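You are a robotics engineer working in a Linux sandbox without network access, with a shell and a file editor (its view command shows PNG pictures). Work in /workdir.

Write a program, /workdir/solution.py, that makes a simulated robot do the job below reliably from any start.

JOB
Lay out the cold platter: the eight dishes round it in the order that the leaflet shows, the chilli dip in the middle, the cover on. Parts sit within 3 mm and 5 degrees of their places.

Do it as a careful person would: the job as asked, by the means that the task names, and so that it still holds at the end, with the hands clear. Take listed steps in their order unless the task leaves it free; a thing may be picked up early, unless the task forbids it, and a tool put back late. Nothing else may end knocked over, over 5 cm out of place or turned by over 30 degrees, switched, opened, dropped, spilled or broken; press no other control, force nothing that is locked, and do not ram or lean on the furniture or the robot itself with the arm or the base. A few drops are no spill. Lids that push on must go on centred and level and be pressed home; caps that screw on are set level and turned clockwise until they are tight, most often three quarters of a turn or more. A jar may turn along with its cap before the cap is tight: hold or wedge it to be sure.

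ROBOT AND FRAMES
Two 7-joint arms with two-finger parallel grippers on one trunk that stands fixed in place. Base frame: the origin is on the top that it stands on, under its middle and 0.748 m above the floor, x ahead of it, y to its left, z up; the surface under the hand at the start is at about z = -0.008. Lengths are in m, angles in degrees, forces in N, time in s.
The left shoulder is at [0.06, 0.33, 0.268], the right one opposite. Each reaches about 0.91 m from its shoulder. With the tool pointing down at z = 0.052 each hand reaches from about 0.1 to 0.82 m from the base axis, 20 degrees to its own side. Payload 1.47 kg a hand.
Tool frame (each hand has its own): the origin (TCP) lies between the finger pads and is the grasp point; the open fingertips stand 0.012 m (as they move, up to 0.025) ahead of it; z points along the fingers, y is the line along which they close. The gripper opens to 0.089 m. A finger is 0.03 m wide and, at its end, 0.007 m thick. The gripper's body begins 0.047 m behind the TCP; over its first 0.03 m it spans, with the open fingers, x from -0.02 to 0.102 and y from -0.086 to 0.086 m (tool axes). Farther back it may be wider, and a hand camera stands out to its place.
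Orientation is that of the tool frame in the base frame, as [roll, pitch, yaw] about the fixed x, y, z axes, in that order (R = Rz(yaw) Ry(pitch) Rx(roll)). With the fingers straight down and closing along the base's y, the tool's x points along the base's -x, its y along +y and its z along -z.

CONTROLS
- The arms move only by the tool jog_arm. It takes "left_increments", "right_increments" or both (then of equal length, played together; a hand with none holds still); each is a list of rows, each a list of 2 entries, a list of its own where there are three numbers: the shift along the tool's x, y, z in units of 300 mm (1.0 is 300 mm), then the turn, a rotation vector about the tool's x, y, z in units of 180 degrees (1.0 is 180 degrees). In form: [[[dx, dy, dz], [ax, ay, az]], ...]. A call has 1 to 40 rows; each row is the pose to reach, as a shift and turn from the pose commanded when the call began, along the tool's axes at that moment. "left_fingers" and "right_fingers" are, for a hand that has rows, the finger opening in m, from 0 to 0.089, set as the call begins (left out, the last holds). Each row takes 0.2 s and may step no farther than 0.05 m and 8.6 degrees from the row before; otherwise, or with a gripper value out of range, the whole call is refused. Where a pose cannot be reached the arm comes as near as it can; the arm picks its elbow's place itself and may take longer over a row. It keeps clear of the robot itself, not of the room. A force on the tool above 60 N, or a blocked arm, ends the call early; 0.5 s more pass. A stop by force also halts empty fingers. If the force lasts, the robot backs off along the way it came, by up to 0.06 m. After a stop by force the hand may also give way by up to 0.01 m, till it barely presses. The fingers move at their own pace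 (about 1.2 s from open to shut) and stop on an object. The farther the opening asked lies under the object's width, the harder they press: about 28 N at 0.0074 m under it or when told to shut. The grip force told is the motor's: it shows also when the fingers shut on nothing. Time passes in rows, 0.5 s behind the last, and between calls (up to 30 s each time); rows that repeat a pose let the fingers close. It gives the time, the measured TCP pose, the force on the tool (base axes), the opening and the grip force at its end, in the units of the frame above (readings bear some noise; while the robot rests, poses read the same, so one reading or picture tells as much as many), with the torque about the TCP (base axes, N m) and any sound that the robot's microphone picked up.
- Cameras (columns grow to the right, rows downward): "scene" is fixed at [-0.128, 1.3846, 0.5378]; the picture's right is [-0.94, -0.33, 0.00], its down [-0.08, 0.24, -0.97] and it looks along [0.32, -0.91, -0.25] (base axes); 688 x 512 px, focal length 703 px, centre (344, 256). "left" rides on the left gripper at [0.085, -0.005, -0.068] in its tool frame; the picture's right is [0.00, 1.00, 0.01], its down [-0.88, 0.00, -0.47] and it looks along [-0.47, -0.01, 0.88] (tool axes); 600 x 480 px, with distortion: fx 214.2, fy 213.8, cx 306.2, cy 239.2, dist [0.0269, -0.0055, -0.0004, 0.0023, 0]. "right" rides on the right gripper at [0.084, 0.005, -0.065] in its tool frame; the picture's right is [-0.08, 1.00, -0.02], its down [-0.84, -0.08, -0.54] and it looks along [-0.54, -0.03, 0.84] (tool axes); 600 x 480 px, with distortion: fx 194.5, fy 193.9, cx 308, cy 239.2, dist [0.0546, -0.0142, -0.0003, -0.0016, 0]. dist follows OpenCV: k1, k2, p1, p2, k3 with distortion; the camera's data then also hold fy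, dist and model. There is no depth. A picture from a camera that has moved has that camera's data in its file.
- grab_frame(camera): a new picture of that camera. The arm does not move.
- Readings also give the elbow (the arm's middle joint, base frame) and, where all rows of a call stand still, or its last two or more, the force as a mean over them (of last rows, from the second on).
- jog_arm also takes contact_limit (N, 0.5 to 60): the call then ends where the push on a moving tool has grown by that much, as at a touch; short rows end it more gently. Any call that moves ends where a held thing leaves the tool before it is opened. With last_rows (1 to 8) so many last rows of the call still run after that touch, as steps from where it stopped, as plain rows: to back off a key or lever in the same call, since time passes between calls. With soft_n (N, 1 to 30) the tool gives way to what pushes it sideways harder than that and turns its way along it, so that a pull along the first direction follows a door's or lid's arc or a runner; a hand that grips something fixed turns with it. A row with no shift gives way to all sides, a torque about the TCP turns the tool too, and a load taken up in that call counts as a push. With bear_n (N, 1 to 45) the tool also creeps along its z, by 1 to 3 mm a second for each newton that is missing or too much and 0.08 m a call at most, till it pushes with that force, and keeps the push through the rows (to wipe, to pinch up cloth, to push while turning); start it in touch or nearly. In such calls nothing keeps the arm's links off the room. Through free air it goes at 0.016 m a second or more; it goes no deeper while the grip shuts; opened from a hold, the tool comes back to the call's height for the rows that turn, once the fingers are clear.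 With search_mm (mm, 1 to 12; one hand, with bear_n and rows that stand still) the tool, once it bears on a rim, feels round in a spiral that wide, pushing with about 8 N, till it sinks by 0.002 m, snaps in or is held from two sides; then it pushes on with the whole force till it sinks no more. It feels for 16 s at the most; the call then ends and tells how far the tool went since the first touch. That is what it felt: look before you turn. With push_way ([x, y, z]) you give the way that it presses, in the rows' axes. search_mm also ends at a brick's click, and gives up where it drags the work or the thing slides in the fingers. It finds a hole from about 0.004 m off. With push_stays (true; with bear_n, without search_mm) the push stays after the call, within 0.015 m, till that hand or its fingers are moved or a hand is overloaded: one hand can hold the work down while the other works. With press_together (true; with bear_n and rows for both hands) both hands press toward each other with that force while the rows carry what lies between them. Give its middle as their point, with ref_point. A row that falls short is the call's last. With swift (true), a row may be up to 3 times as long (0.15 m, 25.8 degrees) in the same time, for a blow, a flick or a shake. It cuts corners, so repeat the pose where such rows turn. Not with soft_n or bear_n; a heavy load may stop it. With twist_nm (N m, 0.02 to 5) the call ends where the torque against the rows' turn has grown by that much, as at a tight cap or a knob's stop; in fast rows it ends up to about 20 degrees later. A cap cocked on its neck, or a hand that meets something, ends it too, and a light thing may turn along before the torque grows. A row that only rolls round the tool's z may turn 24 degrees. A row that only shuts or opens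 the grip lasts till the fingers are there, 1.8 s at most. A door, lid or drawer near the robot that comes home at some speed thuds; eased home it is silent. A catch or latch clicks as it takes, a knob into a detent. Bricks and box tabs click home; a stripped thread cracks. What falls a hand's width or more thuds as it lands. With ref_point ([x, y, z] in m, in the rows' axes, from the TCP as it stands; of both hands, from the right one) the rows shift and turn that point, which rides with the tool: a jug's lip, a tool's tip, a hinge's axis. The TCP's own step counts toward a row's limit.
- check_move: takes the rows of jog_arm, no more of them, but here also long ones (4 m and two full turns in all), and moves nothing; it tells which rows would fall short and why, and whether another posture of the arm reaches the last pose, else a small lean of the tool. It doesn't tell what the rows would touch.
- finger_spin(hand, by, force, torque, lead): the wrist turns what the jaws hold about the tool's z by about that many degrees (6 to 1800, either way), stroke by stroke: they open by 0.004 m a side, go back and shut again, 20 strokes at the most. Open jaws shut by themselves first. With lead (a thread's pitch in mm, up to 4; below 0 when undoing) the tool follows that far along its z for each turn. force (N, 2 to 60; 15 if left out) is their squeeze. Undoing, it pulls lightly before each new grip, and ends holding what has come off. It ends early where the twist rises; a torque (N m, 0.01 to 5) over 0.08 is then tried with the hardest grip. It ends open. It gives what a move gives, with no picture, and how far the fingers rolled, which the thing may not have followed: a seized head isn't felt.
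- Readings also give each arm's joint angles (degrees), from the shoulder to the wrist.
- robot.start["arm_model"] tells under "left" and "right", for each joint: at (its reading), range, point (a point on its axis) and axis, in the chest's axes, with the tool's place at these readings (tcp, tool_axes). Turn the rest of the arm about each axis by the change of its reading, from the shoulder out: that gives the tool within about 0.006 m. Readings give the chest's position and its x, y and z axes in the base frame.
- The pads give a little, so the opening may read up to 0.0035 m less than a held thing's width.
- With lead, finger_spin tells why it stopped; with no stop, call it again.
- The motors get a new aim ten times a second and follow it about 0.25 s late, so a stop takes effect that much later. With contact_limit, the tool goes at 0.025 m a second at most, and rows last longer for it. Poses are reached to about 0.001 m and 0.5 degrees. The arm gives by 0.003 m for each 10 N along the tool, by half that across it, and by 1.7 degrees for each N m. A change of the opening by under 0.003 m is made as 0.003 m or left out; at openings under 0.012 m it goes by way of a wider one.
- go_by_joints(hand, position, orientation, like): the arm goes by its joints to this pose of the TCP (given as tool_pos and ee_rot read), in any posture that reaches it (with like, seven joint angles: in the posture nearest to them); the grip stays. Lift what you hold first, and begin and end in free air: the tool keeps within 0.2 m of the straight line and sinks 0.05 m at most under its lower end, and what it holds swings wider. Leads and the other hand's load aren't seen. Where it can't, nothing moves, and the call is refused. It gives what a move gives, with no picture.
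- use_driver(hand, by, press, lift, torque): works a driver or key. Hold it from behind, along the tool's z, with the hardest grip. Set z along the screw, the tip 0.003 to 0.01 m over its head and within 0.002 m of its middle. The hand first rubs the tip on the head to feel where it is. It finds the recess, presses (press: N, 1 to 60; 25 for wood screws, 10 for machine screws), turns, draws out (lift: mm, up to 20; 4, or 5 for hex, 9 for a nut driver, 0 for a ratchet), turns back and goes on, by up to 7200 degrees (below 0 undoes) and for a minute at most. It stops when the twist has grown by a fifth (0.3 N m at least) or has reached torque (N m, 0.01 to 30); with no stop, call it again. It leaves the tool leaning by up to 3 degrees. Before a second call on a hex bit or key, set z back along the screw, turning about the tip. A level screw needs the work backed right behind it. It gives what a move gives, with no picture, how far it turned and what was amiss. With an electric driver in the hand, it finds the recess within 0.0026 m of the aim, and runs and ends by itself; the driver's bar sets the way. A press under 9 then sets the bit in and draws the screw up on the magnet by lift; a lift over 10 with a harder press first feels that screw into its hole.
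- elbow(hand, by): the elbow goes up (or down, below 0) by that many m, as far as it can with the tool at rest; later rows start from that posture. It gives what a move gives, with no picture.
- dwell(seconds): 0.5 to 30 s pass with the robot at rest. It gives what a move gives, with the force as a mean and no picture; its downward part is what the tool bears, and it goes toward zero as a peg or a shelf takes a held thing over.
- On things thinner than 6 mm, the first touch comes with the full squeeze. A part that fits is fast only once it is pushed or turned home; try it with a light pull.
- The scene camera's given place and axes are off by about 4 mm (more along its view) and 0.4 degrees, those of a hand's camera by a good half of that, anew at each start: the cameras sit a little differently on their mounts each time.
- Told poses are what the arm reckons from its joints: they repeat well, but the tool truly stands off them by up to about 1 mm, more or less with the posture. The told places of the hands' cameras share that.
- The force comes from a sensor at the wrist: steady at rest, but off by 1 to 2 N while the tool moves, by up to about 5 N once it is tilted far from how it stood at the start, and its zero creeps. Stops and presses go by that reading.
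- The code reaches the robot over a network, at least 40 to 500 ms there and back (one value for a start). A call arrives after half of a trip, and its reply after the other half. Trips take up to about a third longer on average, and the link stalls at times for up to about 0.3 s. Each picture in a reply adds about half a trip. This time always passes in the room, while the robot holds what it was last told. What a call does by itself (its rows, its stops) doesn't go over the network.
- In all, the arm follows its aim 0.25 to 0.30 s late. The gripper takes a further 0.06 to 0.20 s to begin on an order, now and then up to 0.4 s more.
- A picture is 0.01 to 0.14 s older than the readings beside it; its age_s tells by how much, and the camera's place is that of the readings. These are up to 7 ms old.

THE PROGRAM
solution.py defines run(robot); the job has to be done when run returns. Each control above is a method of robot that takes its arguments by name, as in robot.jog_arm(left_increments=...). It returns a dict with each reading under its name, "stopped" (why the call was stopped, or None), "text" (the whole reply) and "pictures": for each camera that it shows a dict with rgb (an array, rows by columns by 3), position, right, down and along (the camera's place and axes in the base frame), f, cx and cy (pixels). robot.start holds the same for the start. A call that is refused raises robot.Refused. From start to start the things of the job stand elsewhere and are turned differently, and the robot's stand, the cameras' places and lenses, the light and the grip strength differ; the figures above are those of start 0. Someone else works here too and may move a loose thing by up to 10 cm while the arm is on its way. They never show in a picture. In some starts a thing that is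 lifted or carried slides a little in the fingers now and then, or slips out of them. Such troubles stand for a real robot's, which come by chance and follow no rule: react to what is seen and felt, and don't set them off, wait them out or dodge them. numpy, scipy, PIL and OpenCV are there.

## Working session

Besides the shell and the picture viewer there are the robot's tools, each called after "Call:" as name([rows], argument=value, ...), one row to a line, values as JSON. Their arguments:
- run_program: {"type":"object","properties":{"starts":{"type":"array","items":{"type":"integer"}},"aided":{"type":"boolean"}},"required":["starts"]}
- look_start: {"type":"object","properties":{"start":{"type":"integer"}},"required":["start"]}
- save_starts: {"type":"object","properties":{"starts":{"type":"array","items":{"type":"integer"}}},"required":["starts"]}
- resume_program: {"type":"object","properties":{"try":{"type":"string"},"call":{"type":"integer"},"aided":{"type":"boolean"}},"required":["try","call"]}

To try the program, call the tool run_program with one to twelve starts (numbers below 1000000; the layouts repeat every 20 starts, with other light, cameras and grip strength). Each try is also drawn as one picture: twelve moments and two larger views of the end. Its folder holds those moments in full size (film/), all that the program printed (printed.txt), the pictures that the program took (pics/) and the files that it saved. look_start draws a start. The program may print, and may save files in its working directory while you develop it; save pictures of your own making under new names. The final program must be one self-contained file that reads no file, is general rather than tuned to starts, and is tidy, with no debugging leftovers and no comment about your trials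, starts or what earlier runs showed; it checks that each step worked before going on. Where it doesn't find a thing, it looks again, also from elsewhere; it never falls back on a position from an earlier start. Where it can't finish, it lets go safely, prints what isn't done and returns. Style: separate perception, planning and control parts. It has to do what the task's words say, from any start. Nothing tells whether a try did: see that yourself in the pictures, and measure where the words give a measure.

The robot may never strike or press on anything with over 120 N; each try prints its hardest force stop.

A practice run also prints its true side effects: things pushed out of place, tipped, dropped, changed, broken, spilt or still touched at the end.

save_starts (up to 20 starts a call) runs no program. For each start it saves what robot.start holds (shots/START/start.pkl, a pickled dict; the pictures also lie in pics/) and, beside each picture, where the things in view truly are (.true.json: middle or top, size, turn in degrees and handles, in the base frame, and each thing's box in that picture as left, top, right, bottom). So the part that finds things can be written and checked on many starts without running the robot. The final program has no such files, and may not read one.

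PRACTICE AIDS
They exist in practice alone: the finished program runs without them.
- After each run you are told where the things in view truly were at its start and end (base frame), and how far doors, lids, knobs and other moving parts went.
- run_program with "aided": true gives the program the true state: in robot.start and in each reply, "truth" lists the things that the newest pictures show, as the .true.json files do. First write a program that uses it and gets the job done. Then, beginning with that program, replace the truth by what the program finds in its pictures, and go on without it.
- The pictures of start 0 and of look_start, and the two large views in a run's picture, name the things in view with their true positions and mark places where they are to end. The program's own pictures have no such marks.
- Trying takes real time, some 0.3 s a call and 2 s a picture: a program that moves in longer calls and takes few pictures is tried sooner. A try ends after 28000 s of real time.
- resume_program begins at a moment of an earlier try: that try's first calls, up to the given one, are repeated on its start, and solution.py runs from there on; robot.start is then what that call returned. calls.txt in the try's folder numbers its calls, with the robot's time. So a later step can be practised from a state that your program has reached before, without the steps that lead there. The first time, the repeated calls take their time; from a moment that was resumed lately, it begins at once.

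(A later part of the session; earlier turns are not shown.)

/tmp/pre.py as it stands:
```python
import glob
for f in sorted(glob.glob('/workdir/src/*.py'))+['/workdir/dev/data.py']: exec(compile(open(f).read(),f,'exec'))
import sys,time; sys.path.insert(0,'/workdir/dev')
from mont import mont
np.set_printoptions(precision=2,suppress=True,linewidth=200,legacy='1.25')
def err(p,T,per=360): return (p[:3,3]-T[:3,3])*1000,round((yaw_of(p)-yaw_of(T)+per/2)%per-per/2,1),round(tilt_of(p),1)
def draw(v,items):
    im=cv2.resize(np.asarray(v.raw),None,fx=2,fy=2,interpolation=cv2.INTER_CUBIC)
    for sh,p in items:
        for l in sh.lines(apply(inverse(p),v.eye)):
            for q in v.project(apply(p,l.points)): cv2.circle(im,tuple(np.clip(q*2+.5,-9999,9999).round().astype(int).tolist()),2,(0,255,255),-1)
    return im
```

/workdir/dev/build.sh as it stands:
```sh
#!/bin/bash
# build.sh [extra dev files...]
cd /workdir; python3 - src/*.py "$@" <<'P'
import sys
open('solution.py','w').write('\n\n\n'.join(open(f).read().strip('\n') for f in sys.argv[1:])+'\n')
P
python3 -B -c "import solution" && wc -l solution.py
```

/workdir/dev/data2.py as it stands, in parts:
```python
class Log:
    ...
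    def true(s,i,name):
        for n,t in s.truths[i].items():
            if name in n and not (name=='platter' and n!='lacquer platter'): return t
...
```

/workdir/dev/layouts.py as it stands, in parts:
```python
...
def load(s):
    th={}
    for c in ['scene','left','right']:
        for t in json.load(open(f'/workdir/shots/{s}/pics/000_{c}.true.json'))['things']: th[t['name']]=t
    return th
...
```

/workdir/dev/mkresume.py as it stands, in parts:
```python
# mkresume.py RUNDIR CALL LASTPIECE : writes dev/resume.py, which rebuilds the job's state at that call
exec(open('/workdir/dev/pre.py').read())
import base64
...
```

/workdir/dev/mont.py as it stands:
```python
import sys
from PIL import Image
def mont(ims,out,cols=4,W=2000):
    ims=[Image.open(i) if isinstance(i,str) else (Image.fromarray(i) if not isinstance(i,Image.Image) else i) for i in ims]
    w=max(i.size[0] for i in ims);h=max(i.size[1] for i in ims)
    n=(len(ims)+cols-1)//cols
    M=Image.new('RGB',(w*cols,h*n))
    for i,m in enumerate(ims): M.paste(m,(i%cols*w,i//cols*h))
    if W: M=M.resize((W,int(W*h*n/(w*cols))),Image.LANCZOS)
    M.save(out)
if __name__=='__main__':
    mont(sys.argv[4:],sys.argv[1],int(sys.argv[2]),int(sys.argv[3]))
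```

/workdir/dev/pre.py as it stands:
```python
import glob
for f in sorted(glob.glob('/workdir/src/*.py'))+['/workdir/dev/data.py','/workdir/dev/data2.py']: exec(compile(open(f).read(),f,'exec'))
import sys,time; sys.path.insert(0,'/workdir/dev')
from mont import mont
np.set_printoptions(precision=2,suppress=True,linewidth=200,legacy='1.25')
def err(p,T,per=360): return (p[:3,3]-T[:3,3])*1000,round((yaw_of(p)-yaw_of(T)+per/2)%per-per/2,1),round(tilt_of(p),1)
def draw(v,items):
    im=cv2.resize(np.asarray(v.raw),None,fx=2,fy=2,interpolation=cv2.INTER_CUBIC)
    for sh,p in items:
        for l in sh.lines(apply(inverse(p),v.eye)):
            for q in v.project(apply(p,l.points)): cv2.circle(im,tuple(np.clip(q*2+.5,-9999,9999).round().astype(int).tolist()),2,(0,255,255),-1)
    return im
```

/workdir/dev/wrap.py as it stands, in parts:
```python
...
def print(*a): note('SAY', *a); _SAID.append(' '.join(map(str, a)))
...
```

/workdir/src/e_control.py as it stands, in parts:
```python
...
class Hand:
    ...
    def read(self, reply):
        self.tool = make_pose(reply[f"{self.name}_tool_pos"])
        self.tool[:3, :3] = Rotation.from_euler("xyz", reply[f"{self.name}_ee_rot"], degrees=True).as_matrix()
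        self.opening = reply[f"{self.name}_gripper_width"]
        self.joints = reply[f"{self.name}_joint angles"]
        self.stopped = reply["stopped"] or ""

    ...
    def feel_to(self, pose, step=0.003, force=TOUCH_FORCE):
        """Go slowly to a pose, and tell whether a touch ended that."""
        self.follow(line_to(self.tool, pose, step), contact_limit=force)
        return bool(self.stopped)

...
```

View /tmp/m.png

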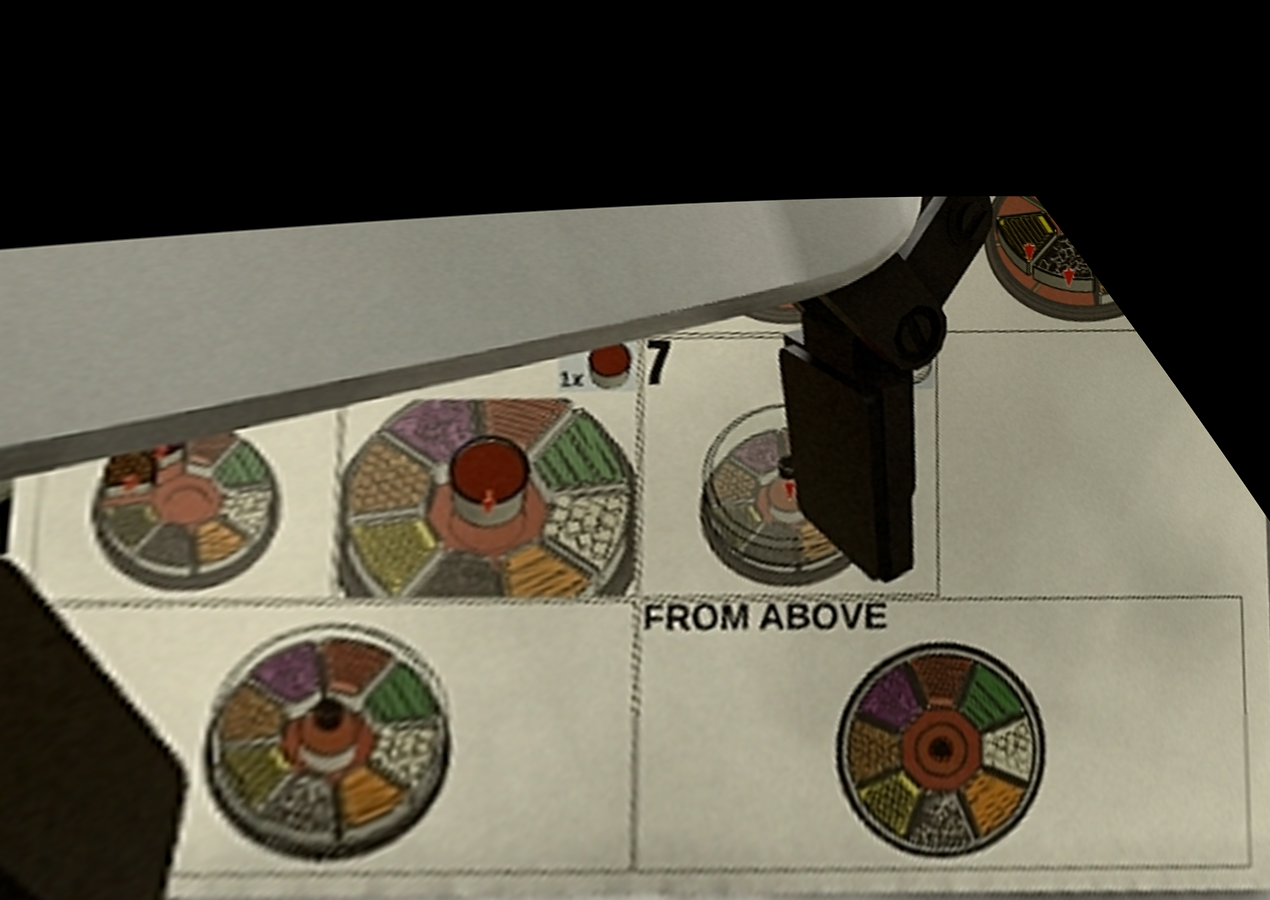

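View /workdir/start0/pics/000_left.png

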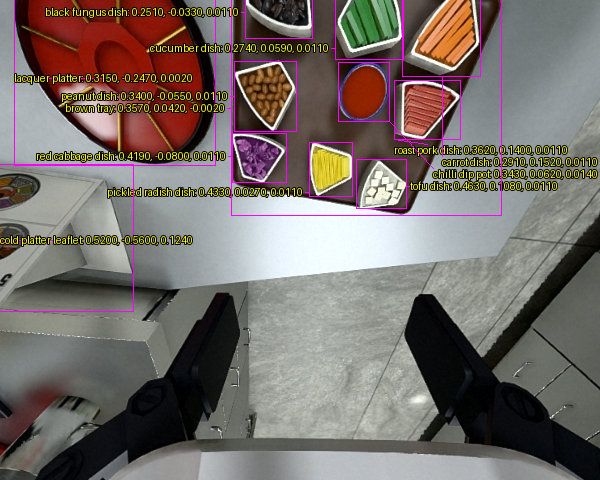

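```bash
cd /workdir && python3 - <<'E'
import json,glob
for s in list(range(20)):
    T={}
    for f in glob.glob(f'shots/{s}/**/*.true.json',recursive=True):
        d=json.load(open(f)); d=d if isinstance(d,list) else d.get('things',d)
        for t in d: T[t['name']]=t
    print(s,[(n.split()[-1],T[n].get('yaw')) for n in ('lacquer platter','brown tray','cold platter leaflet') if n in T])
print(T['lacquer platter'])
E
```

```text
0 [('platter', -90.0), ('tray', -100.0), ('leaflet', -99.0)]
1 [('platter', -106.0), ('tray', -93.0), ('leaflet', -92.0)]
2 [('platter', 152.0), ('tray', -90.0), ('leaflet', -89.0)]
3 [('platter', -91.0), ('tray', -88.0), ('leaflet', -88.0)]
4 [('platter', -99.0), ('tray', -100.0), ('leaflet', -103.0)]
5 [('platter', 24.0), ('tray', -91.0), ('leaflet', -96.0)]
6 [('platter', 1.0), ('tray', -79.0), ('leaflet', -78.0)]
7 [('platter', -137.0), ('tray', -95.0), ('leaflet', -95.0)]
8 [('platter', 68.0), ('tray', -84.0), ('leaflet', -77.0)]
9 [('platter', 18.0), ('tray', -91.0), ('leaflet', -97.0)]
10 [('platter', 2.0), ('tray', -105.0), ('leaflet', -88.0)]
11 [('platter', -87.0), ('tray', -83.0), ('leaflet', -81.0)]
12 [('platter', -71.0), ('tray', -97.0), ('leaflet', -98.0)]
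13 [('platter', -124.0), ('tray', -86.0), ('leaflet', -81.0)]
14 [('platter', 50.0), ('tray', -91.0), ('leaflet', -102.0)]
15 [('platter', -147.0)]
16 [('platter', -120.0), ('tray', -94.0), ('leaflet', -93.0)]
17 [('platter', 2.0), ('tray', -94.0), ('leaflet', -92.0)]
18 [('platter', 157.0), ('tray', -64.0), ('leaflet', -58.0)]
19 [('platter', -129.0), ('tray', -96.0), ('leaflet', -98.0)]
{'name': 'lacquer platter', 'centre': [0.36, -0.068, 0.007], 'size': [0.222, 0.222, 0.02], 'yaw': -129.0, 'tilt': 0, 'foot_top_z': [-0.003, 0.017], 'box': [-18, 43, 67, 215]}
```

```bash
cd /workdir && ls runs/021_start200 runs/021_start200/film; ls runs/021_start200/pics | wc -l; cat runs/021_start200/printed.txt; tail -3 runs/021_start200/calls.txt; du -sh runs; df -h . | tail -1; cat dev/odd.sh; dev/build.sh dev/wrap.py
```

```text
runs/021_start200:
calls.txt
film
film.png
pics
printed.txt
solution.py

runs/021_start200/film:
00_0s.png
01_30s.png
02_52s.png
03_90s.png
04_113s.png
05_142s.png
06_172s.png
07_219s.png
08_257s.png
09_325s.png
10_381s.png
11_453s.png
126
Clockwise on the leaflet: roast pork, cucumber, tofu, carrot, black fungus, pickled radish, peanut, red cabbage
The platter is laid out and covered.
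233 447.6 s grab_frame
234 449.7 s jog_arm
235 452.8 s go_by_joints
4.1G	runs
/dev/vda        252G  5.6G   76G   7% /
#!/bin/bash
# odd.sh RUNPREFIX : unusual events
for d in /workdir/runs/$1_*; do echo "== $(basename $d) sinks: $(grep -E "feel True|\] seat " $d/trace.txt | sed -E 's/.*feel True \[ *[-0-9.]+ +[-0-9.]+ +([-0-9.]+) *\].*/\1/; s/.*\] seat .*/|/' | tr '\n' ' ')"
grep -E "out of reach|fall short|STOP|REFUSED|sound|SAY (The [a-z ]*:|Stopped)|in_seat.*False" $d/trace.txt | sed -E 's/^\[ *[0-9.]+ //; s/ +/ /g; s/jog_arm .*\] (left|right) hand out of reach, approached as far as the arm can/\1 OOR/; s/\) (right|left)[_ ].*//' | cut -c1-${2:-150}; done
1900 solution.py
```

Call:
run_program(starts=[3141,27182,16183,14144,57725,69306,86607,112348,223609,331670,447211,577352], aided=true)

```text
start 3141: the program ran to its end; ended at 408 s after 248 calls; force stops 0; side effects: none; picture: runs/022_start3141/film.png
truly, at the start (base frame, m): lacquer platter middle [0.346, -0.018, 0.003], turned -106.0 degrees; roast pork dish middle [0.496, 0.281, 0.012], turned 114.0 degrees; cucumber dish middle [0.41, 0.173, 0.012], turned 36.0 degrees; tofu dish middle [0.431, 0.357, 0.012], turned -131.0 degrees; carrot dish middle [0.344, 0.366, 0.012], turned 121.0 degrees; black fungus dish middle [0.497, 0.169, 0.012], turned -106.0 degrees; pickled radish dish middle [0.519, 0.36, 0.012], turned 121.0 degrees; peanut dish middle [0.325, 0.176, 0.012], turned -110.0 degrees; red cabbage dish middle [0.325, 0.285, 0.012], turned -164.0 degrees; chilli dip pot middle [0.427, 0.256, 0.015], turned -157.0 degrees; platter cover middle [0.274, -0.303, 0.029], turned -47.0 degrees; cold platter leaflet middle [0.583, -0.313, 0.126], turned -92.0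 degrees; brown tray middle [0.417, 0.263, 0.0], turned -93.0 degrees; jug middle [0.879, -0.142, 0.167], turned -110.0 degrees
truly, at the end (base frame, m): lacquer platter middle [0.347, -0.019, 0.003], turned -106.0 degrees; roast pork dish middle [0.286, -0.054, 0.015], turned 120.0 degrees; cucumber dish middle [0.28, -0.001, 0.015], turned 74.0 degrees; tofu dish middle [0.313, 0.041, 0.015], turned 29.0 degrees; carrot dish middle [0.365, 0.047, 0.015], turned -16.0 degrees; black fungus dish middle [0.408, 0.014, 0.015], turned -61.0 degrees; pickled radish dish middle [0.414, -0.038, 0.015], turned -106.0 degrees; peanut dish middle [0.381, -0.079, 0.015], turned -151.0 degrees; red cabbage dish middle [0.328, -0.086, 0.015], turned 164.0 degrees; chilli dip pot middle [0.348, -0.019, 0.019], turned 167.0 degrees; platter cover middle [0.347, -0.019, 0.036], turned -32.0 degrees
OK [1.4 1.  1.1] clock 408 calls 248 cpu 25 chilli dip: it isn't where it was|platter is laid out and covered.

start 27182: the program ran to its end; ended at 534 s after 307 calls; force stops 0; side effects: none; picture: runs/022_start27182/film.png
truly, at the start (base frame, m): lacquer platter middle [0.344, -0.104, 0.007], turned 152.0 degrees; roast pork dish middle [0.441, 0.34, 0.015], turned -108.0 degrees; cucumber dish middle [0.447, 0.122, 0.015], turned -136.0 degrees; tofu dish middle [0.297, 0.226, 0.015], turned 127.0 degrees; carrot dish middle [0.353, 0.344, 0.015], turned -119.0 degrees; black fungus dish middle [0.27, 0.3, 0.015], turned 82.0 degrees; pickled radish dish middle [0.294, 0.121, 0.015], turned 51.0 degrees; peanut dish middle [0.365, 0.114, 0.015], turned -19.0 degrees; red cabbage dish middle [0.443, 0.228, 0.015], turned -25.0 degrees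; chilli dip pot middle [0.37, 0.237, 0.018], turned -96.0 degrees; platter cover middle [0.392, -0.476, 0.032], turned -30.0 degrees; brown tray middle [0.361, 0.227, 0.004], turned -90.0 degrees; cold platter leaflet middle [0.654, -0.396, 0.13], turned -89.0 degrees
truly, at the end (base frame, m): lacquer platter middle [0.344, -0.105, 0.007], turned 152.0 degrees; roast pork dish middle [0.404, -0.137, 0.019], turned -118.0 degrees; cucumber dish middle [0.364, -0.17, 0.019], turned -163.0 degrees; tofu dish middle [0.313, -0.165, 0.019], turned 152.0 degrees; carrot dish middle [0.279, -0.126, 0.019], turned 107.0 degrees; black fungus dish middle [0.283, -0.073, 0.019], turned 62.0 degrees; pickled radish dish middle [0.324, -0.039, 0.019], turned 17.0 degrees; peanut dish middle [0.376, -0.045, 0.019], turned -28.0 degrees; red cabbage dish middle [0.408, -0.085, 0.019], turned -73.0 degrees; chilli dip pot middle [0.344, -0.105, 0.022], turned -140.0 degrees; platter cover middle [0.343, -0.104, 0.039], turned 17.0 degrees
OK [1.4 0.  0.1] clock 534 calls 307 cpu 29 platter is laid out and covered.

start 16183: the program ran to its end; ended at 493 s after 257 calls; force stops 0; side effects: none; picture: runs/022_start16183/film.png
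truly, at the start (base frame, m): lacquer platter middle [0.271, -0.062, 0.004], turned -91.0 degrees; roast pork dish middle [0.224, 0.14, 0.013], turned -156.0 degrees; cucumber dish middle [0.393, 0.141, 0.013], turned 95.0 degrees; tofu dish middle [0.395, 0.321, 0.013], turned 172.0 degrees; carrot dish middle [0.223, 0.315, 0.013], turned 32.0 degrees; black fungus dish middle [0.24, 0.221, 0.013], turned 82.0 degrees; pickled radish dish middle [0.393, 0.224, 0.013], turned -47.0 degrees; peanut dish middle [0.311, 0.138, 0.013], turned 93.0 degrees; red cabbage dish middle [0.3, 0.321, 0.013], turned 117.0 degrees; chilli dip pot middle [0.323, 0.246, 0.016], turned -118.0 degrees; platter cover middle [0.291, -0.34, 0.031], turned -95.0 degrees; brown tray middle [0.314, 0.234, 0.001], turned -88.0 degrees; cold platter leaflet middle [0.579, -0.36, 0.127], turned -88.0 degrees
truly, at the end (base frame, m): lacquer platter middle [0.271, -0.062, 0.004], turned -91.0 degrees; roast pork dish middle [0.219, -0.113, 0.017], turned 134.0 degrees; cucumber dish middle [0.199, -0.061, 0.017], turned 89.0 degrees; tofu dish middle [0.221, -0.01, 0.017], turned 44.0 degrees; carrot dish middle [0.274, 0.01, 0.017], turned -1.0 degrees; black fungus dish middle [0.324, -0.012, 0.017], turned -47.0 degrees; pickled radish dish middle [0.343, -0.064, 0.017], turned -91.0 degrees; peanut dish middle [0.321, -0.115, 0.017], turned -137.0 degrees; red cabbage dish middle [0.271, -0.135, 0.017], turned 178.0 degrees; chilli dip pot middle [0.271, -0.063, 0.02], turned -149.0 degrees; platter cover middle [0.272, -0.062, 0.039], turned -51.0 degrees
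OK [1.7 1.  0.4] clock 493 calls 257 cpu 24 platter is laid out and covered.

start 14144: the program ran to its end; ended at 483 s after 271 calls; force stops 0; side effects: none; picture: runs/022_start14144/film.png
truly, at the start (base frame, m): lacquer platter middle [0.371, -0.09, 0.009], turned -99.0 degrees; roast pork dish middle [0.476, 0.144, 0.017], turned 113.0 degrees; cucumber dish middle [0.348, 0.359, 0.017], turned 67.0 degrees; tofu dish middle [0.504, 0.33, 0.017], turned -152.0 degrees; carrot dish middle [0.321, 0.266, 0.017], turned 68.0 degrees; black fungus dish middle [0.312, 0.166, 0.017], turned 74.0 degrees; pickled radish dish middle [0.393, 0.145, 0.017], turned -78.0 degrees; peanut dish middle [0.426, 0.344, 0.017], turned -65.0 degrees; red cabbage dish middle [0.494, 0.239, 0.017], turned -21.0 degrees; chilli dip pot middle [0.417, 0.235, 0.021], turned 155.0 degrees; platter cover middle [0.27, -0.428, 0.036], turned -127.0 degrees; cold platter leaflet middle [0.581, -0.357, 0.131], turned -103.0 degrees; brown tray middle [0.411, 0.249, 0.004], turned -100.0 degrees
truly, at the end (base frame, m): lacquer platter middle [0.372, -0.091, 0.009], turned -99.0 degrees; roast pork dish middle [0.361, -0.165, 0.022], turned 171.0 degrees; cucumber dish middle [0.312, -0.135, 0.022], turned 126.0 degrees; tofu dish middle [0.298, -0.08, 0.022], turned 81.0 degrees; carrot dish middle [0.328, -0.03, 0.022], turned 36.0 degrees; black fungus dish middle [0.384, -0.018, 0.022], turned -9.0 degrees; pickled radish dish middle [0.432, -0.046, 0.022], turned -54.0 degrees; peanut dish middle [0.446, -0.104, 0.022], turned -99.0 degrees; red cabbage dish middle [0.415, -0.152, 0.022], turned -144.0 degrees; chilli dip pot middle [0.372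, -0.09, 0.025], turned 131.0 degrees; platter cover middle [0.372, -0.091, 0.044], turned -62.0 degrees
OK [1.4 0.  0.3] clock 482 calls 271 cpu 28 black fungus: the fingers didn't close on it properly|platter is laid out and covered.

start 57725: the program ran to its end; ended at 604 s after 328 calls; force stops 0; side effects: none; picture: runs/022_start57725/film.png
truly, at the start (base frame, m): lacquer platter middle [0.245, -0.08, 0.003], turned 24.0 degrees; roast pork dish middle [0.195, 0.199, 0.011], turned -70.0 degrees; cucumber dish middle [0.373, 0.385, 0.011], turned -49.0 degrees; tofu dish middle [0.282, 0.396, 0.011], turned -144.0 degrees; carrot dish middle [0.223, 0.29, 0.011], turned 34.0 degrees; black fungus dish middle [0.216, 0.379, 0.011], turned 36.0 degrees; pickled radish dish middle [0.378, 0.191, 0.011], turned -67.0 degrees; peanut dish middle [0.281, 0.198, 0.011], turned 79.0 degrees; red cabbage dish middle [0.384, 0.283, 0.011], turned 99.0 degrees; chilli dip pot middle [0.286, 0.303, 0.014], turned 166.0 degrees; platter cover middle [0.255, -0.417, 0.028], turned -170.0 degrees; brown tray middle [0.29, 0.285, 0.0], turned -91.0 degrees; cold platter leaflet middle [0.525, -0.333, 0.126], turned -96.0 degrees
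truly, at the end (base frame, m): lacquer platter middle [0.245, -0.082, 0.003], turned 23.0 degrees; roast pork dish middle [0.308, -0.108, 0.015], turned -112.0 degrees; cucumber dish middle [0.271, -0.145, 0.015], turned -157.0 degrees; tofu dish middle [0.218, -0.146, 0.015], turned 157.0 degrees; carrot dish middle [0.181, -0.109, 0.015], turned 113.0 degrees; black fungus dish middle [0.18, -0.056, 0.015], turned 69.0 degrees; pickled radish dish middle [0.218, -0.019, 0.015], turned 23.0 degrees; peanut dish middle [0.27, -0.018, 0.015], turned -22.0 degrees; red cabbage dish middle [0.308, -0.055, 0.015], turned -67.0 degrees; chilli dip pot middle [0.244, -0.081, 0.018], turned 99.0 degrees; platter cover middle [0.245, -0.082, 0.036], turned -72.0 degrees
OK [1.7 1.  0.1] clock 604 calls 328 cpu 29 platter is laid out and covered.

start 69306: the program ran to its end; ended at 625 s after 276 calls; force stops 0; side effects: none; picture: runs/022_start69306/film.png
truly, at the start (base frame, m): lacquer platter middle [0.379, -0.168, 0.01], turned 1.0 degrees; roast pork dish middle [0.385, 0.253, 0.019], turned -4.0 degrees; cucumber dish middle [0.204, 0.289, 0.019], turned 118.0 degrees; tofu dish middle [0.293, 0.306, 0.019], turned -165.0 degrees; carrot dish middle [0.228, 0.206, 0.019], turned 17.0 degrees; black fungus dish middle [0.242, 0.118, 0.019], turned -91.0 degrees; pickled radish dish middle [0.383, 0.333, 0.019], turned 22.0 degrees; peanut dish middle [0.406, 0.146, 0.019], turned -124.0 degrees; red cabbage dish middle [0.328, 0.126, 0.019], turned -45.0 degrees; chilli dip pot middle [0.311, 0.222, 0.022], turned 179.0 degrees; platter cover middle [0.421, -0.511, 0.038], turned -45.0 degrees; cold platter leaflet middle [0.631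, -0.171, 0.132], turned -78.0 degrees; brown tray middle [0.311, 0.222, 0.005], turned -79.0 degrees
truly, at the end (base frame, m): lacquer platter middle [0.379, -0.169, 0.01], turned 1.0 degrees; roast pork dish middle [0.435, -0.223, 0.023], turned -134.0 degrees; cucumber dish middle [0.381, -0.246, 0.023], turned -180.0 degrees; tofu dish middle [0.326, -0.225, 0.023], turned 136.0 degrees; carrot dish middle [0.302, -0.171, 0.023], turned 91.0 degrees; black fungus dish middle [0.324, -0.115, 0.023], turned 46.0 degrees; pickled radish dish middle [0.379, -0.092, 0.023], turned 1.0 degrees; peanut dish middle [0.433, -0.114, 0.023], turned -44.0 degrees; red cabbage dish middle [0.457, -0.168, 0.023], turned -89.0 degrees; chilli dip pot middle [0.38, -0.169, 0.027], turned 164.0 degrees; platter cover middle [0.379, -0.17, 0.047], turned 30.0 degrees
OK [1.3 1.  0. ] clock 625 calls 276 cpu 25 platter is laid out and covered.

start 86607: the program ran to its end; ended at 463 s after 274 calls; force stops 0; side effects: none; picture: runs/022_start86607/film.png
truly, at the start (base frame, m): lacquer platter middle [0.3, -0.055, 0.005], turned -137.0 degrees; roast pork dish middle [0.31, 0.282, 0.014], turned -148.0 degrees; cucumber dish middle [0.48, 0.376, 0.014], turned 108.0 degrees; tofu dish middle [0.397, 0.378, 0.014], turned -92.0 degrees; carrot dish middle [0.462, 0.247, 0.014], turned 94.0 degrees; black fungus dish middle [0.468, 0.161, 0.014], turned -170.0 degrees; pickled radish dish middle [0.303, 0.187, 0.014], turned -110.0 degrees; peanut dish middle [0.321, 0.385, 0.014], turned 12.0 degrees; red cabbage dish middle [0.381, 0.194, 0.014], turned -110.0 degrees; chilli dip pot middle [0.392, 0.275, 0.017], turned 26.0 degrees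; platter cover middle [0.287, -0.377, 0.031], turned -93.0 degrees; brown tray middle [0.392, 0.275, 0.002], turned -95.0 degrees; cold platter leaflet middle [0.614, -0.278, 0.128], turned -95.0 degrees
truly, at the end (base frame, m): lacquer platter middle [0.301, -0.055, 0.005], turned -136.0 degrees; roast pork dish middle [0.349, -0.105, 0.018], turned -137.0 degrees; cucumber dish middle [0.3, -0.125, 0.018], turned 179.0 degrees; tofu dish middle [0.25, -0.103, 0.018], turned 134.0 degrees; carrot dish middle [0.231, -0.054, 0.018], turned 89.0 degrees; black fungus dish middle [0.252, -0.004, 0.018], turned 44.0 degrees; pickled radish dish middle [0.303, 0.016, 0.018], turned -1.0 degrees; peanut dish middle [0.352, -0.007, 0.018], turned -47.0 degrees; red cabbage dish middle [0.371, -0.057, 0.018], turned -91.0 degrees; chilli dip pot middle [0.301, -0.055, 0.021], turned -5.0 degrees; platter cover middle [0.301, -0.056, 0.039], turned -35.0 degrees
OK [1.3 1.  1.1] clock 463 calls 274 cpu 27 pickled radish: it slipped out of the fingers|platter is laid out and covered.

start 112348: the program ran to its end; ended at 672 s after 375 calls; force stops 0; side effects: none; picture: runs/022_start112348/film.png
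truly, at the start (base frame, m): lacquer platter middle [0.362, -0.182, 0.0], turned 68.0 degrees; roast pork dish middle [0.221, 0.037, 0.008], turned -48.0 degrees; cucumber dish middle [0.367, 0.245, 0.008], turned -16.0 degrees; tofu dish middle [0.401, 0.061, 0.008], turned 168.0 degrees; carrot dish middle [0.302, 0.046, 0.008], turned 97.0 degrees; black fungus dish middle [0.208, 0.217, 0.008], turned -143.0 degrees; pickled radish dish middle [0.295, 0.235, 0.008], turned -80.0 degrees; peanut dish middle [0.229, 0.127, 0.008], turned -156.0 degrees; red cabbage dish middle [0.38, 0.162, 0.008], turned -166.0 degrees; chilli dip pot middle [0.314, 0.116, 0.011], turned 0.0 degrees; platter cover middle [0.393, -0.515, 0.025], turned 107.0 degrees; cold platter leaflet middle [0.67, -0.349, 0.123], turned -77.0 degrees; brown tray middle [0.301, 0.131, -0.004], turned -84.0 degrees
truly, at the end (base frame, m): lacquer platter middle [0.286, -0.188, 0.0], turned 62.0 degrees; roast pork dish middle [0.226, -0.156, 0.012], turned 62.0 degrees; cucumber dish middle [0.266, -0.123, 0.012], turned 17.0 degrees; tofu dish middle [0.318, -0.126, 0.012], turned -28.0 degrees; carrot dish middle [0.352, -0.168, 0.012], turned -73.0 degrees; black fungus dish middle [0.348, -0.22, 0.012], turned -117.0 degrees; pickled radish dish middle [0.307, -0.254, 0.012], turned -163.0 degrees; peanut dish middle [0.255, -0.249, 0.012], turned 152.0 degrees; red cabbage dish middle [0.221, -0.209, 0.012], turned 107.0 degrees; chilli dip pot middle [0.287, -0.188, 0.015], turned -44.0 degrees; platter cover middle [0.287, -0.188, 0.033], turned 154.0 degrees
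truly, parts that move: red mooncake box lid flap turns from 90 (shut) to 0 (open) degrees: 0 at the start, 0 to 0 on the way, 0 at the end
OK [1.4 1.  0. ] clock 672 calls 375 cpu 34 tofu: it slipped out of the fingers|peanut: it slipped out of the fingers|platter is laid out and covered.

start 223609: the program ran to its end; ended at 449 s after 250 calls; force stops 0; side effects: none; picture: runs/022_start223609/film.png
truly, at the start (base frame, m): lacquer platter middle [0.332, -0.171, 0.003], turned 18.0 degrees; roast pork dish middle [0.275, 0.068, 0.011], turned -92.0 degrees; cucumber dish middle [0.353, 0.23, 0.011], turned -167.0 degrees; tofu dish middle [0.357, 0.04, 0.011], turned 49.0 degrees; carrot dish middle [0.425, 0.061, 0.011], turned -114.0 degrees; black fungus dish middle [0.274, 0.162, 0.011], turned -118.0 degrees; pickled radish dish middle [0.277, 0.248, 0.011], turned 163.0 degrees; peanut dish middle [0.439, 0.149, 0.011], turned -57.0 degrees; red cabbage dish middle [0.439, 0.25, 0.011], turned 112.0 degrees; chilli dip pot middle [0.352, 0.142, 0.015], turned 167.0 degrees; platter cover middle [0.232, -0.448, 0.03], turned 77.0 degrees; brown tray middle [0.358, 0.151, -0.001], turned -91.0 degrees; cold platter leaflet middle [0.564, -0.424, 0.125], turned -97.0 degrees
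truly, at the end (base frame, m): lacquer platter middle [0.332, -0.172, 0.003], turned 18.0 degrees; roast pork dish middle [0.309, -0.1, 0.016], turned 17.0 degrees; cucumber dish middle [0.366, -0.105, 0.016], turned -27.0 degrees; tofu dish middle [0.403, -0.149, 0.016], turned -73.0 degrees; carrot dish middle [0.398, -0.207, 0.016], turned -117.0 degrees; black fungus dish middle [0.354, -0.243, 0.016], turned -162.0 degrees; pickled radish dish middle [0.297, -0.239, 0.016], turned 153.0 degrees; peanut dish middle [0.26, -0.195, 0.016], turned 107.0 degrees; red cabbage dish middle [0.265, -0.138, 0.016], turned 63.0 degrees; chilli dip pot middle [0.332, -0.172, 0.019], turned 125.0 degrees; platter cover middle [0.331, -0.172, 0.039], turned 155.0 degrees; red mooncake box right back ear middle [0.107, -0.697, -0.146], turned to 0.0 degrees (shut 90.0, open 0.0); red mooncake box back wall middle [0.12, -0.6, -0.146], turned to -0.0 degrees (shut 90.0, open 0.0); red mooncake box right lid wing middle [0.183, -0.696, -0.146], turned to 0.0 degrees (shut 90.0, open 0.0); red mooncake box right side middle [0.031, -0.687, -0.146], turned to 0.0 degrees (shut 90.0, open 0.0); red mooncake box lid middle [0.191, -0.609, -0.146], turned to -0.0 degrees (shut 90.0, open 0.0)
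truly, parts that move: red mooncake box lid flap turns from 90 (shut) to 0 (open) degrees: 0 at the start, 0 to 0 on the way, 0 at the end; red mooncake box lid turns from 90 (shut) to 0 (open) degrees: -0 at the start, -0 to -0 on the way, -0 at the end; red mooncake box right back ear turns from 90 (shut) to 0 (open) degrees: 0 at the start, 0 to 0 on the way, 0 at the end; red mooncake box back wall turns from 90 (shut) to 0 (open) degrees: -0 at the start, -0 to -0 on the way, -0 at the end; red mooncake box right lid wing turns from 90 (shut) to 0 (open) degrees: 0 at the start, 0 to 0 on the way, 0 at the end; red mooncake box right side turns from 90 (shut) to 0 (open) degrees: 0 at the start, 0 to 0 on the way, 0 at the end; red mooncake box left side turns from 90 (shut) to 0 (open) degrees: 0 at the start, 0 to 0 on the way, 0 at the end
OK [1.4 1.  0.3] clock 449 calls 250 cpu 23 platter is laid out and covered.

start 331670: the program ran to its end; ended at 529 s after 265 calls; force stops 0; side effects: none; picture: runs/022_start331670/film.png
truly, at the start (base frame, m): lacquer platter middle [0.31, -0.1, 0.006], turned 2.0 degrees; roast pork dish middle [0.277, 0.354, 0.015], turned 57.0 degrees; cucumber dish middle [0.361, 0.339, 0.015], turned -24.0 degrees; tofu dish middle [0.243, 0.269, 0.015], turned -159.0 degrees; carrot dish middle [0.232, 0.179, 0.015], turned 56.0 degrees; black fungus dish middle [0.299, 0.152, 0.015], turned -108.0 degrees; pickled radish dish middle [0.433, 0.314, 0.015], turned -153.0 degrees; peanut dish middle [0.409, 0.234, 0.015], turned 90.0 degrees; red cabbage dish middle [0.374, 0.153, 0.015], turned 80.0 degrees; chilli dip pot middle [0.329, 0.262, 0.018], turned 76.0 degrees; platter cover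 middle [0.298, -0.424, 0.032], turned -114.0 degrees; brown tray middle [0.325, 0.247, 0.003], turned -105.0 degrees
truly, at the end (base frame, m): lacquer platter middle [0.31, -0.1, 0.006], turned 2.0 degrees; roast pork dish middle [0.358, -0.048, 0.019], turned -44.0 degrees; cucumber dish middle [0.379, -0.098, 0.019], turned -89.0 degrees; tofu dish middle [0.36, -0.147, 0.018], turned -134.0 degrees; carrot dish middle [0.312, -0.169, 0.018], turned -178.0 degrees; black fungus dish middle [0.261, -0.151, 0.018], turned 137.0 degrees; pickled radish dish middle [0.24, -0.102, 0.018], turned 92.0 degrees; peanut dish middle [0.259, -0.052, 0.018], turned 47.0 degrees; red cabbage dish middle [0.308, -0.029, 0.018], turned 2.0 degrees; chilli dip pot middle [0.31, -0.099, 0.022], turned 48.0 degrees; platter cover middle [0.309, -0.1, 0.04], turned -37.0 degrees
OK [1.5 1.  0.1] clock 529 calls 265 cpu 24 platter is laid out and covered.

start 447211: the program ran to its end; ended at 519 s after 295 calls; force stops 0; side effects: none; picture: runs/022_start447211/film.png
truly, at the start (base frame, m): lacquer platter middle [0.327, 0.003, 0.003], turned -87.0 degrees; roast pork dish middle [0.243, 0.206, 0.012], turned -71.0 degrees; cucumber dish middle [0.41, 0.198, 0.012], turned 66.0 degrees; tofu dish middle [0.385, 0.395, 0.012], turned -177.0 degrees; carrot dish middle [0.323, 0.202, 0.012], turned 82.0 degrees; black fungus dish middle [0.235, 0.293, 0.012], turned -48.0 degrees; pickled radish dish middle [0.223, 0.4, 0.012], turned 153.0 degrees; peanut dish middle [0.411, 0.303, 0.012], turned -49.0 degrees; red cabbage dish middle [0.299, 0.393, 0.012], turned -113.0 degrees; chilli dip pot middle [0.336, 0.304, 0.015], turned 63.0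 degrees; platter cover middle [0.332, -0.304, 0.031], turned -47.0 degrees; cold platter leaflet middle [0.613, -0.105, 0.125], turned -81.0 degrees; brown tray middle [0.322, 0.304, -0.001], turned -83.0 degrees
truly, at the end (base frame, m): lacquer platter middle [0.327, 0.003, 0.003], turned -87.0 degrees; roast pork dish middle [0.33, -0.074, 0.017], turned -177.0 degrees; cucumber dish middle [0.275, -0.054, 0.017], turned 138.0 degrees; tofu dish middle [0.25, -0.001, 0.017], turned 93.0 degrees; carrot dish middle [0.27, 0.055, 0.017], turned 48.0 degrees; black fungus dish middle [0.324, 0.08, 0.017], turned 3.0 degrees; pickled radish dish middle [0.379, 0.061, 0.017], turned -43.0 degrees; peanut dish middle [0.403, 0.007, 0.017], turned -87.0 degrees; red cabbage dish middle [0.384, -0.049, 0.017], turned -132.0 degrees; chilli dip pot middle [0.327, 0.003, 0.02], turned 21.0 degrees; platter cover middle [0.326, 0.003, 0.04], turned -29.0 degrees
OK [1.2 1.  0.1] clock 519 calls 295 cpu 27 platter is laid out and covered.

start 577352: the program ran to its end; ended at 639 s after 339 calls; force stops 0; side effects: none; picture: runs/022_start577352/film.png
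truly, at the start (base frame, m): lacquer platter middle [0.305, -0.284, 0.005], turned -71.0 degrees; roast pork dish middle [0.455, 0.125, 0.013], turned -118.0 degrees; cucumber dish middle [0.266, -0.065, 0.013], turned -130.0 degrees; tofu dish middle [0.376, 0.112, 0.013], turned -60.0 degrees; carrot dish middle [0.275, 0.056, 0.013], turned -34.0 degrees; black fungus dish middle [0.442, -0.003, 0.013], turned 169.0 degrees; pickled radish dish middle [0.444, -0.082, 0.013], turned -134.0 degrees; peanut dish middle [0.351, -0.055, 0.013], turned -30.0 degrees; red cabbage dish middle [0.303, 0.135, 0.013], turned 14.0 degrees; chilli dip pot middle [0.373, 0.024, 0.017], turned 55.0 degrees; platter cover middle [0.209, -0.622, 0.032], turned -147.0 degrees; cold platter leaflet middle [0.552, -0.521, 0.127], turned -98.0 degrees; brown tray middle [0.364, 0.025, 0.001], turned -97.0 degrees
truly, at the end (base frame, m): lacquer platter middle [0.339, -0.276, 0.005], turned -72.0 degrees; roast pork dish middle [0.316, -0.205, 0.018], turned 18.0 degrees; cucumber dish middle [0.373, -0.21, 0.018], turned -26.0 degrees; tofu dish middle [0.409, -0.252, 0.018], turned -72.0 degrees; carrot dish middle [0.406, -0.309, 0.018], turned -117.0 degrees; black fungus dish middle [0.363, -0.347, 0.018], turned -161.0 degrees; pickled radish dish middle [0.306, -0.343, 0.018], turned 153.0 degrees; peanut dish middle [0.269, -0.299, 0.018], turned 108.0 degrees; red cabbage dish middle [0.273, -0.243, 0.018], turned 63.0 degrees; chilli dip pot middle [0.339, -0.277, 0.021], turned 15.0 degrees; platter cover middle [0.339, -0.276, 0.04], turned -68.0 degrees
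OK [1.4 1.  0.4] clock 638 calls 339 cpu 33 peanut: it slipped out of the fingers|chilli dip: it isn't where it was|platter is laid out and covered.
```

```bash
cd /workdir && dev/odd.sh 022 130 | cut -c1-170; cat > /tmp/a.py <<'E'
exec(open('/workdir/dev/pre.py').read())
for st in (112348,577352):
    L=Log(st); last=None
    for i in range(len(L.log)):
        t=L.true(i,'platter')
        if t and (last is None or np.linalg.norm(np.subtract(t['centre'],last))>.004):
            print(st,i,L.log[i][0],t['centre'],t['yaw'],L.log[i][1].get('contact_limit')); last=t['centre']
E
python3 /tmp/a.py; grep platter_shift runs/022_start112348/trace.txt | grep -v None
```

```text
== 022_start112348 sinks: 31.8 27.4 25.7 25.3 3.8 | 8. 8. 3.8 | 12.1 4.6 | 8.7 8.8 8.4 | 9. 8.6 8.3 | 8.9 9.1 9.6 | 8.9 8.7 8.7 | 5.5 | 10.7 10.7 10.5 | 10.4 6.3 | 6.2 | 
#148] STOP stopped in row 3 (right hand): the held thing left the tool; the commanded pose is now the measured one
#150] SAY The tofu: it slipped out of the fingers; looking again.
#185] check_move right hand would fall short: row 31, 32, 33, 34, 35, 36, 37 (row 31: joint 7 at its end (1 is at the shoulder); s
#186] check_move right hand would fall short: row 13, 14, 15, 16, 20, 21, 22, 23 (row 13: joint 7 at its end (1 is at the shoulder
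#207] check_move left hand would fall short: row 15, 27, 28, 29, 30 (row 15: the arm would meet the robot's body; short by 0.025 m
#253] STOP stopped in row 5 (right hand): the held thing left the tool; the commanded pose is now the measured one
#255] SAY The peanut: it slipped out of the fingers; looking again.
#324] in_seat chilli dip False <[1. 0.2 2.6] y-60.0 t5.5>
#330] in_seat chilli dip False <[1. 0. 2.5] y-17.3 t5.7>
== 022_start14144 sinks: 32.1 4.6 | 0.8 5. | 9.7 9.3 5.2 | 4.3 | 5.1 | 5. | 8.7 5. | 4.9 | 10.1 6.4 | 6.1 | 
#142] SAY The black fungus: the fingers didn't close on it properly; looking again.
== 022_start16183 sinks: 27.6 5.2 | 5.4 | 5.5 | 8.6 5. | 5.1 | 5.4 | 13.5 5.5 | 5.6 | 7.2 | 5.6 | 
== 022_start223609 sinks: 27.7 4. | 4.3 | 3.8 | 4.7 | 5.5 | 5.1 | 5.8 | 6.1 | 6.4 | 0.7 5.8 | 
#97] check_move right hand would fall short: row 31, 32, 33, 34, 35, 36, 37 (row 31: joint 7 at its end (1 is at the shoulder); sh
#164] check_move right hand would fall short: row 20, 21 (row 20: joint 2, 7 at its end (1 is at the shoulder); short by 0.003 m a
#165] check_move right hand would fall short: row 13, 14, 15, 16 (row 13: joint 7 at its end (1 is at the shoulder); short by 0.00
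== 022_start27182 sinks: 21.9 4.3 | 4.6 | 6.2 | 17.7 17.6 15.5 7.9 7.8 7.8 | 4. | 6.4 | 5.9 | 7.6 4.7 | 5.5 | 5.5 | 6.8 | 6.1 | 
#110] in_seat tofu False <[-4.6 -2. 4. ] y-0.9 t7.5>
#116] in_seat tofu False <[-5.1 -2. 5. ] y-1.3 t8.3>
#152] in_seat tofu False <[ 3.8 -1.8 3.6] y-2.2 t7.2>
#158] in_seat tofu False <[ 4. -1.6 4.3] y-2.3 t7.8>
== 022_start3141 sinks: 22.9 4.7 | 5.1 | 5.3 | 5.6 | 4.8 | 5.3 | 5.6 | 5.6 | 9.3 6.8 | 7.5 | 
#101] check_move left hand would fall short: row 13, 14, 15, 16, 17, 18, 19, 20, 21, 22, 23, 24, 25, 26, 27, 28 (row 13: joint 2, 
#132] check_move left hand would fall short: row 13, 14, 15, 16 (row 13: joint 7 at its end (1 is at the shoulder); short by 0.002
#148] check_move left hand would fall short: row 25, 26, 27, 28, 29, 30, 31, 32, 33, 34, 35, 36, 37, 38 (row 25: the arm would mee
#187] SAY The chilli dip: it isn't where it was; looking again.
== 022_start331670 sinks: 23.9 4.8 | 7.7 4.7 | 5.4 | 6. | 5.4 | 5.8 | 5.7 | 5.7 | 7. | 6. | 
#56] check_move left hand would fall short: row 13, 14, 15, 16, 17, 18 (row 13: joint 2, 7 at its end (1 is at the shoulder); shor
#72] check_move left hand would fall short: row 13, 14, 15, 16, 17, 18 (row 13: joint 2, 7 at its end (1 is at the shoulder); shor
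#73] check_move left hand would fall short: row 13, 14, 15, 16, 17, 18, 19, 20, 21, 22, 23 (row 13: joint 2, 7 at its end (1 is at
#203] check_move left hand would fall short: row 13, 14, 15, 16, 17, 18, 19, 20 (row 13: joint 2, 7 at its end (1 is at the should
== 022_start447211 sinks: 22.7 3.9 | 4.7 | 9.8 8.5 5.5 | 10.1 9.8 9.3 | 12. 4. | 7.5 4.8 | 4.1 | 4.1 | 6.1 | 5.3 | 
#200] check_move left hand would fall short: row 13, 14, 15, 16, 17, 18, 19, 20, 21, 22, 23, 24, 25, 26, 27, 28, 29, 30 (row 13: j
== 022_start57725 sinks: 26. 4.7 | 4.7 | 4.2 | 8.1 5.8 | 7.1 7.2 5.8 | 4.2 | 4.5 | 4.7 | 6.4 | 5.7 | 
#88] check_move left hand would fall short: row 13, 14, 15, 16, 17, 18, 24 (row 13: joint 2, 7 at its end (1 is at the shoulder); 
#185] check_move left hand would fall short: row 13, 14, 15, 16, 17, 18, 19, 20, 21, 22, 23, 24, 25, 26, 27, 28, 29, 30, 31, 32 (r
#186] check_move left hand would fall short: row 19, 20, 21, 22, 23, 24 (row 19: joint 2, 7 at its end (1 is at the shoulder); sho
== 022_start577352 sinks: 22.4 25.5 3.9 | 8.8 7.8 4.7 | 7.2 | 6.5 | 9.5 5.7 | 4.9 | 11.8 5. | 5. | 7.3 | 6.8 | 
#191] STOP stopped in row 10 (right hand): the held thing left the tool; the commanded pose is now the measured one
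#193] SAY The peanut: it slipped out of the fingers; looking again.
#212] check_move right hand would fall short: row 14, 15, 16, 17, 18, 19, 20, 21, 22 (row 14: the arm would meet the robot's body;
#213] check_move right hand would fall short: row 15, 16, 17, 18, 19, 20, 21, 22, 23, 24, 25, 26 (row 15: joint 2, 7 at its end (1
#285] SAY The chilli dip: it isn't where it was; looking again.
== 022_start69306 sinks: 21.1 4.1 | 7.2 3.8 | 3.7 | 5.2 | 5.2 | 4.9 | 9.6 9.2 8.7 | 8.9 9.4 9.9 | 6.2 | 6. | 
#86] check_move right hand would fall short: row 11, 12, 13, 14, 15, 16, 17 (row 11: the arm would meet the other arm; short by 0.
== 022_start86607 sinks: 24.5 4.7 | 4.9 | 5.8 | 5.3 | 5.3 | 5.2 | 5.7 | 5.8 | 6.9 | 6. | 
#166] STOP stopped in row 1 (left hand): the held thing left the tool; the commanded pose is now the measured one
#168] SAY The pickled radish: it slipped out of the fingers; looking again.
112348 0 start [0.362, -0.182, 0.0] 68.0 None
112348 23 jog_arm [0.353, -0.183, 0.0] 68.0 None
112348 24 grab_frame [0.339, -0.186, 0.0] 68.0 None
112348 25 jog_arm [0.278, -0.196, 0.0] 63.0 None
112348 82 jog_arm [0.282, -0.193, 0.0] 63.0 12.0
112348 99 jog_arm [0.285, -0.189, 0.0] 62.0 12.0
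577352 0 start [0.305, -0.284, 0.005] -71.0 None
577352 71 jog_arm [0.337, -0.277, 0.005] -72.0 12.0
[ 153.0 #76] platter_shift [] -> [0.026 0.015 0.   ] 0.4s
[ 167.2 #80] platter_shift [] -> [0.026 0.015 0.   ] 0.4s
[ 188.5 #91] platter_shift [] -> [0.026 0.015 0.   ] 0.4s
[ 204.2 #97] platter_shift [] -> [0.026 0.015 0.   ] 0.4s
```

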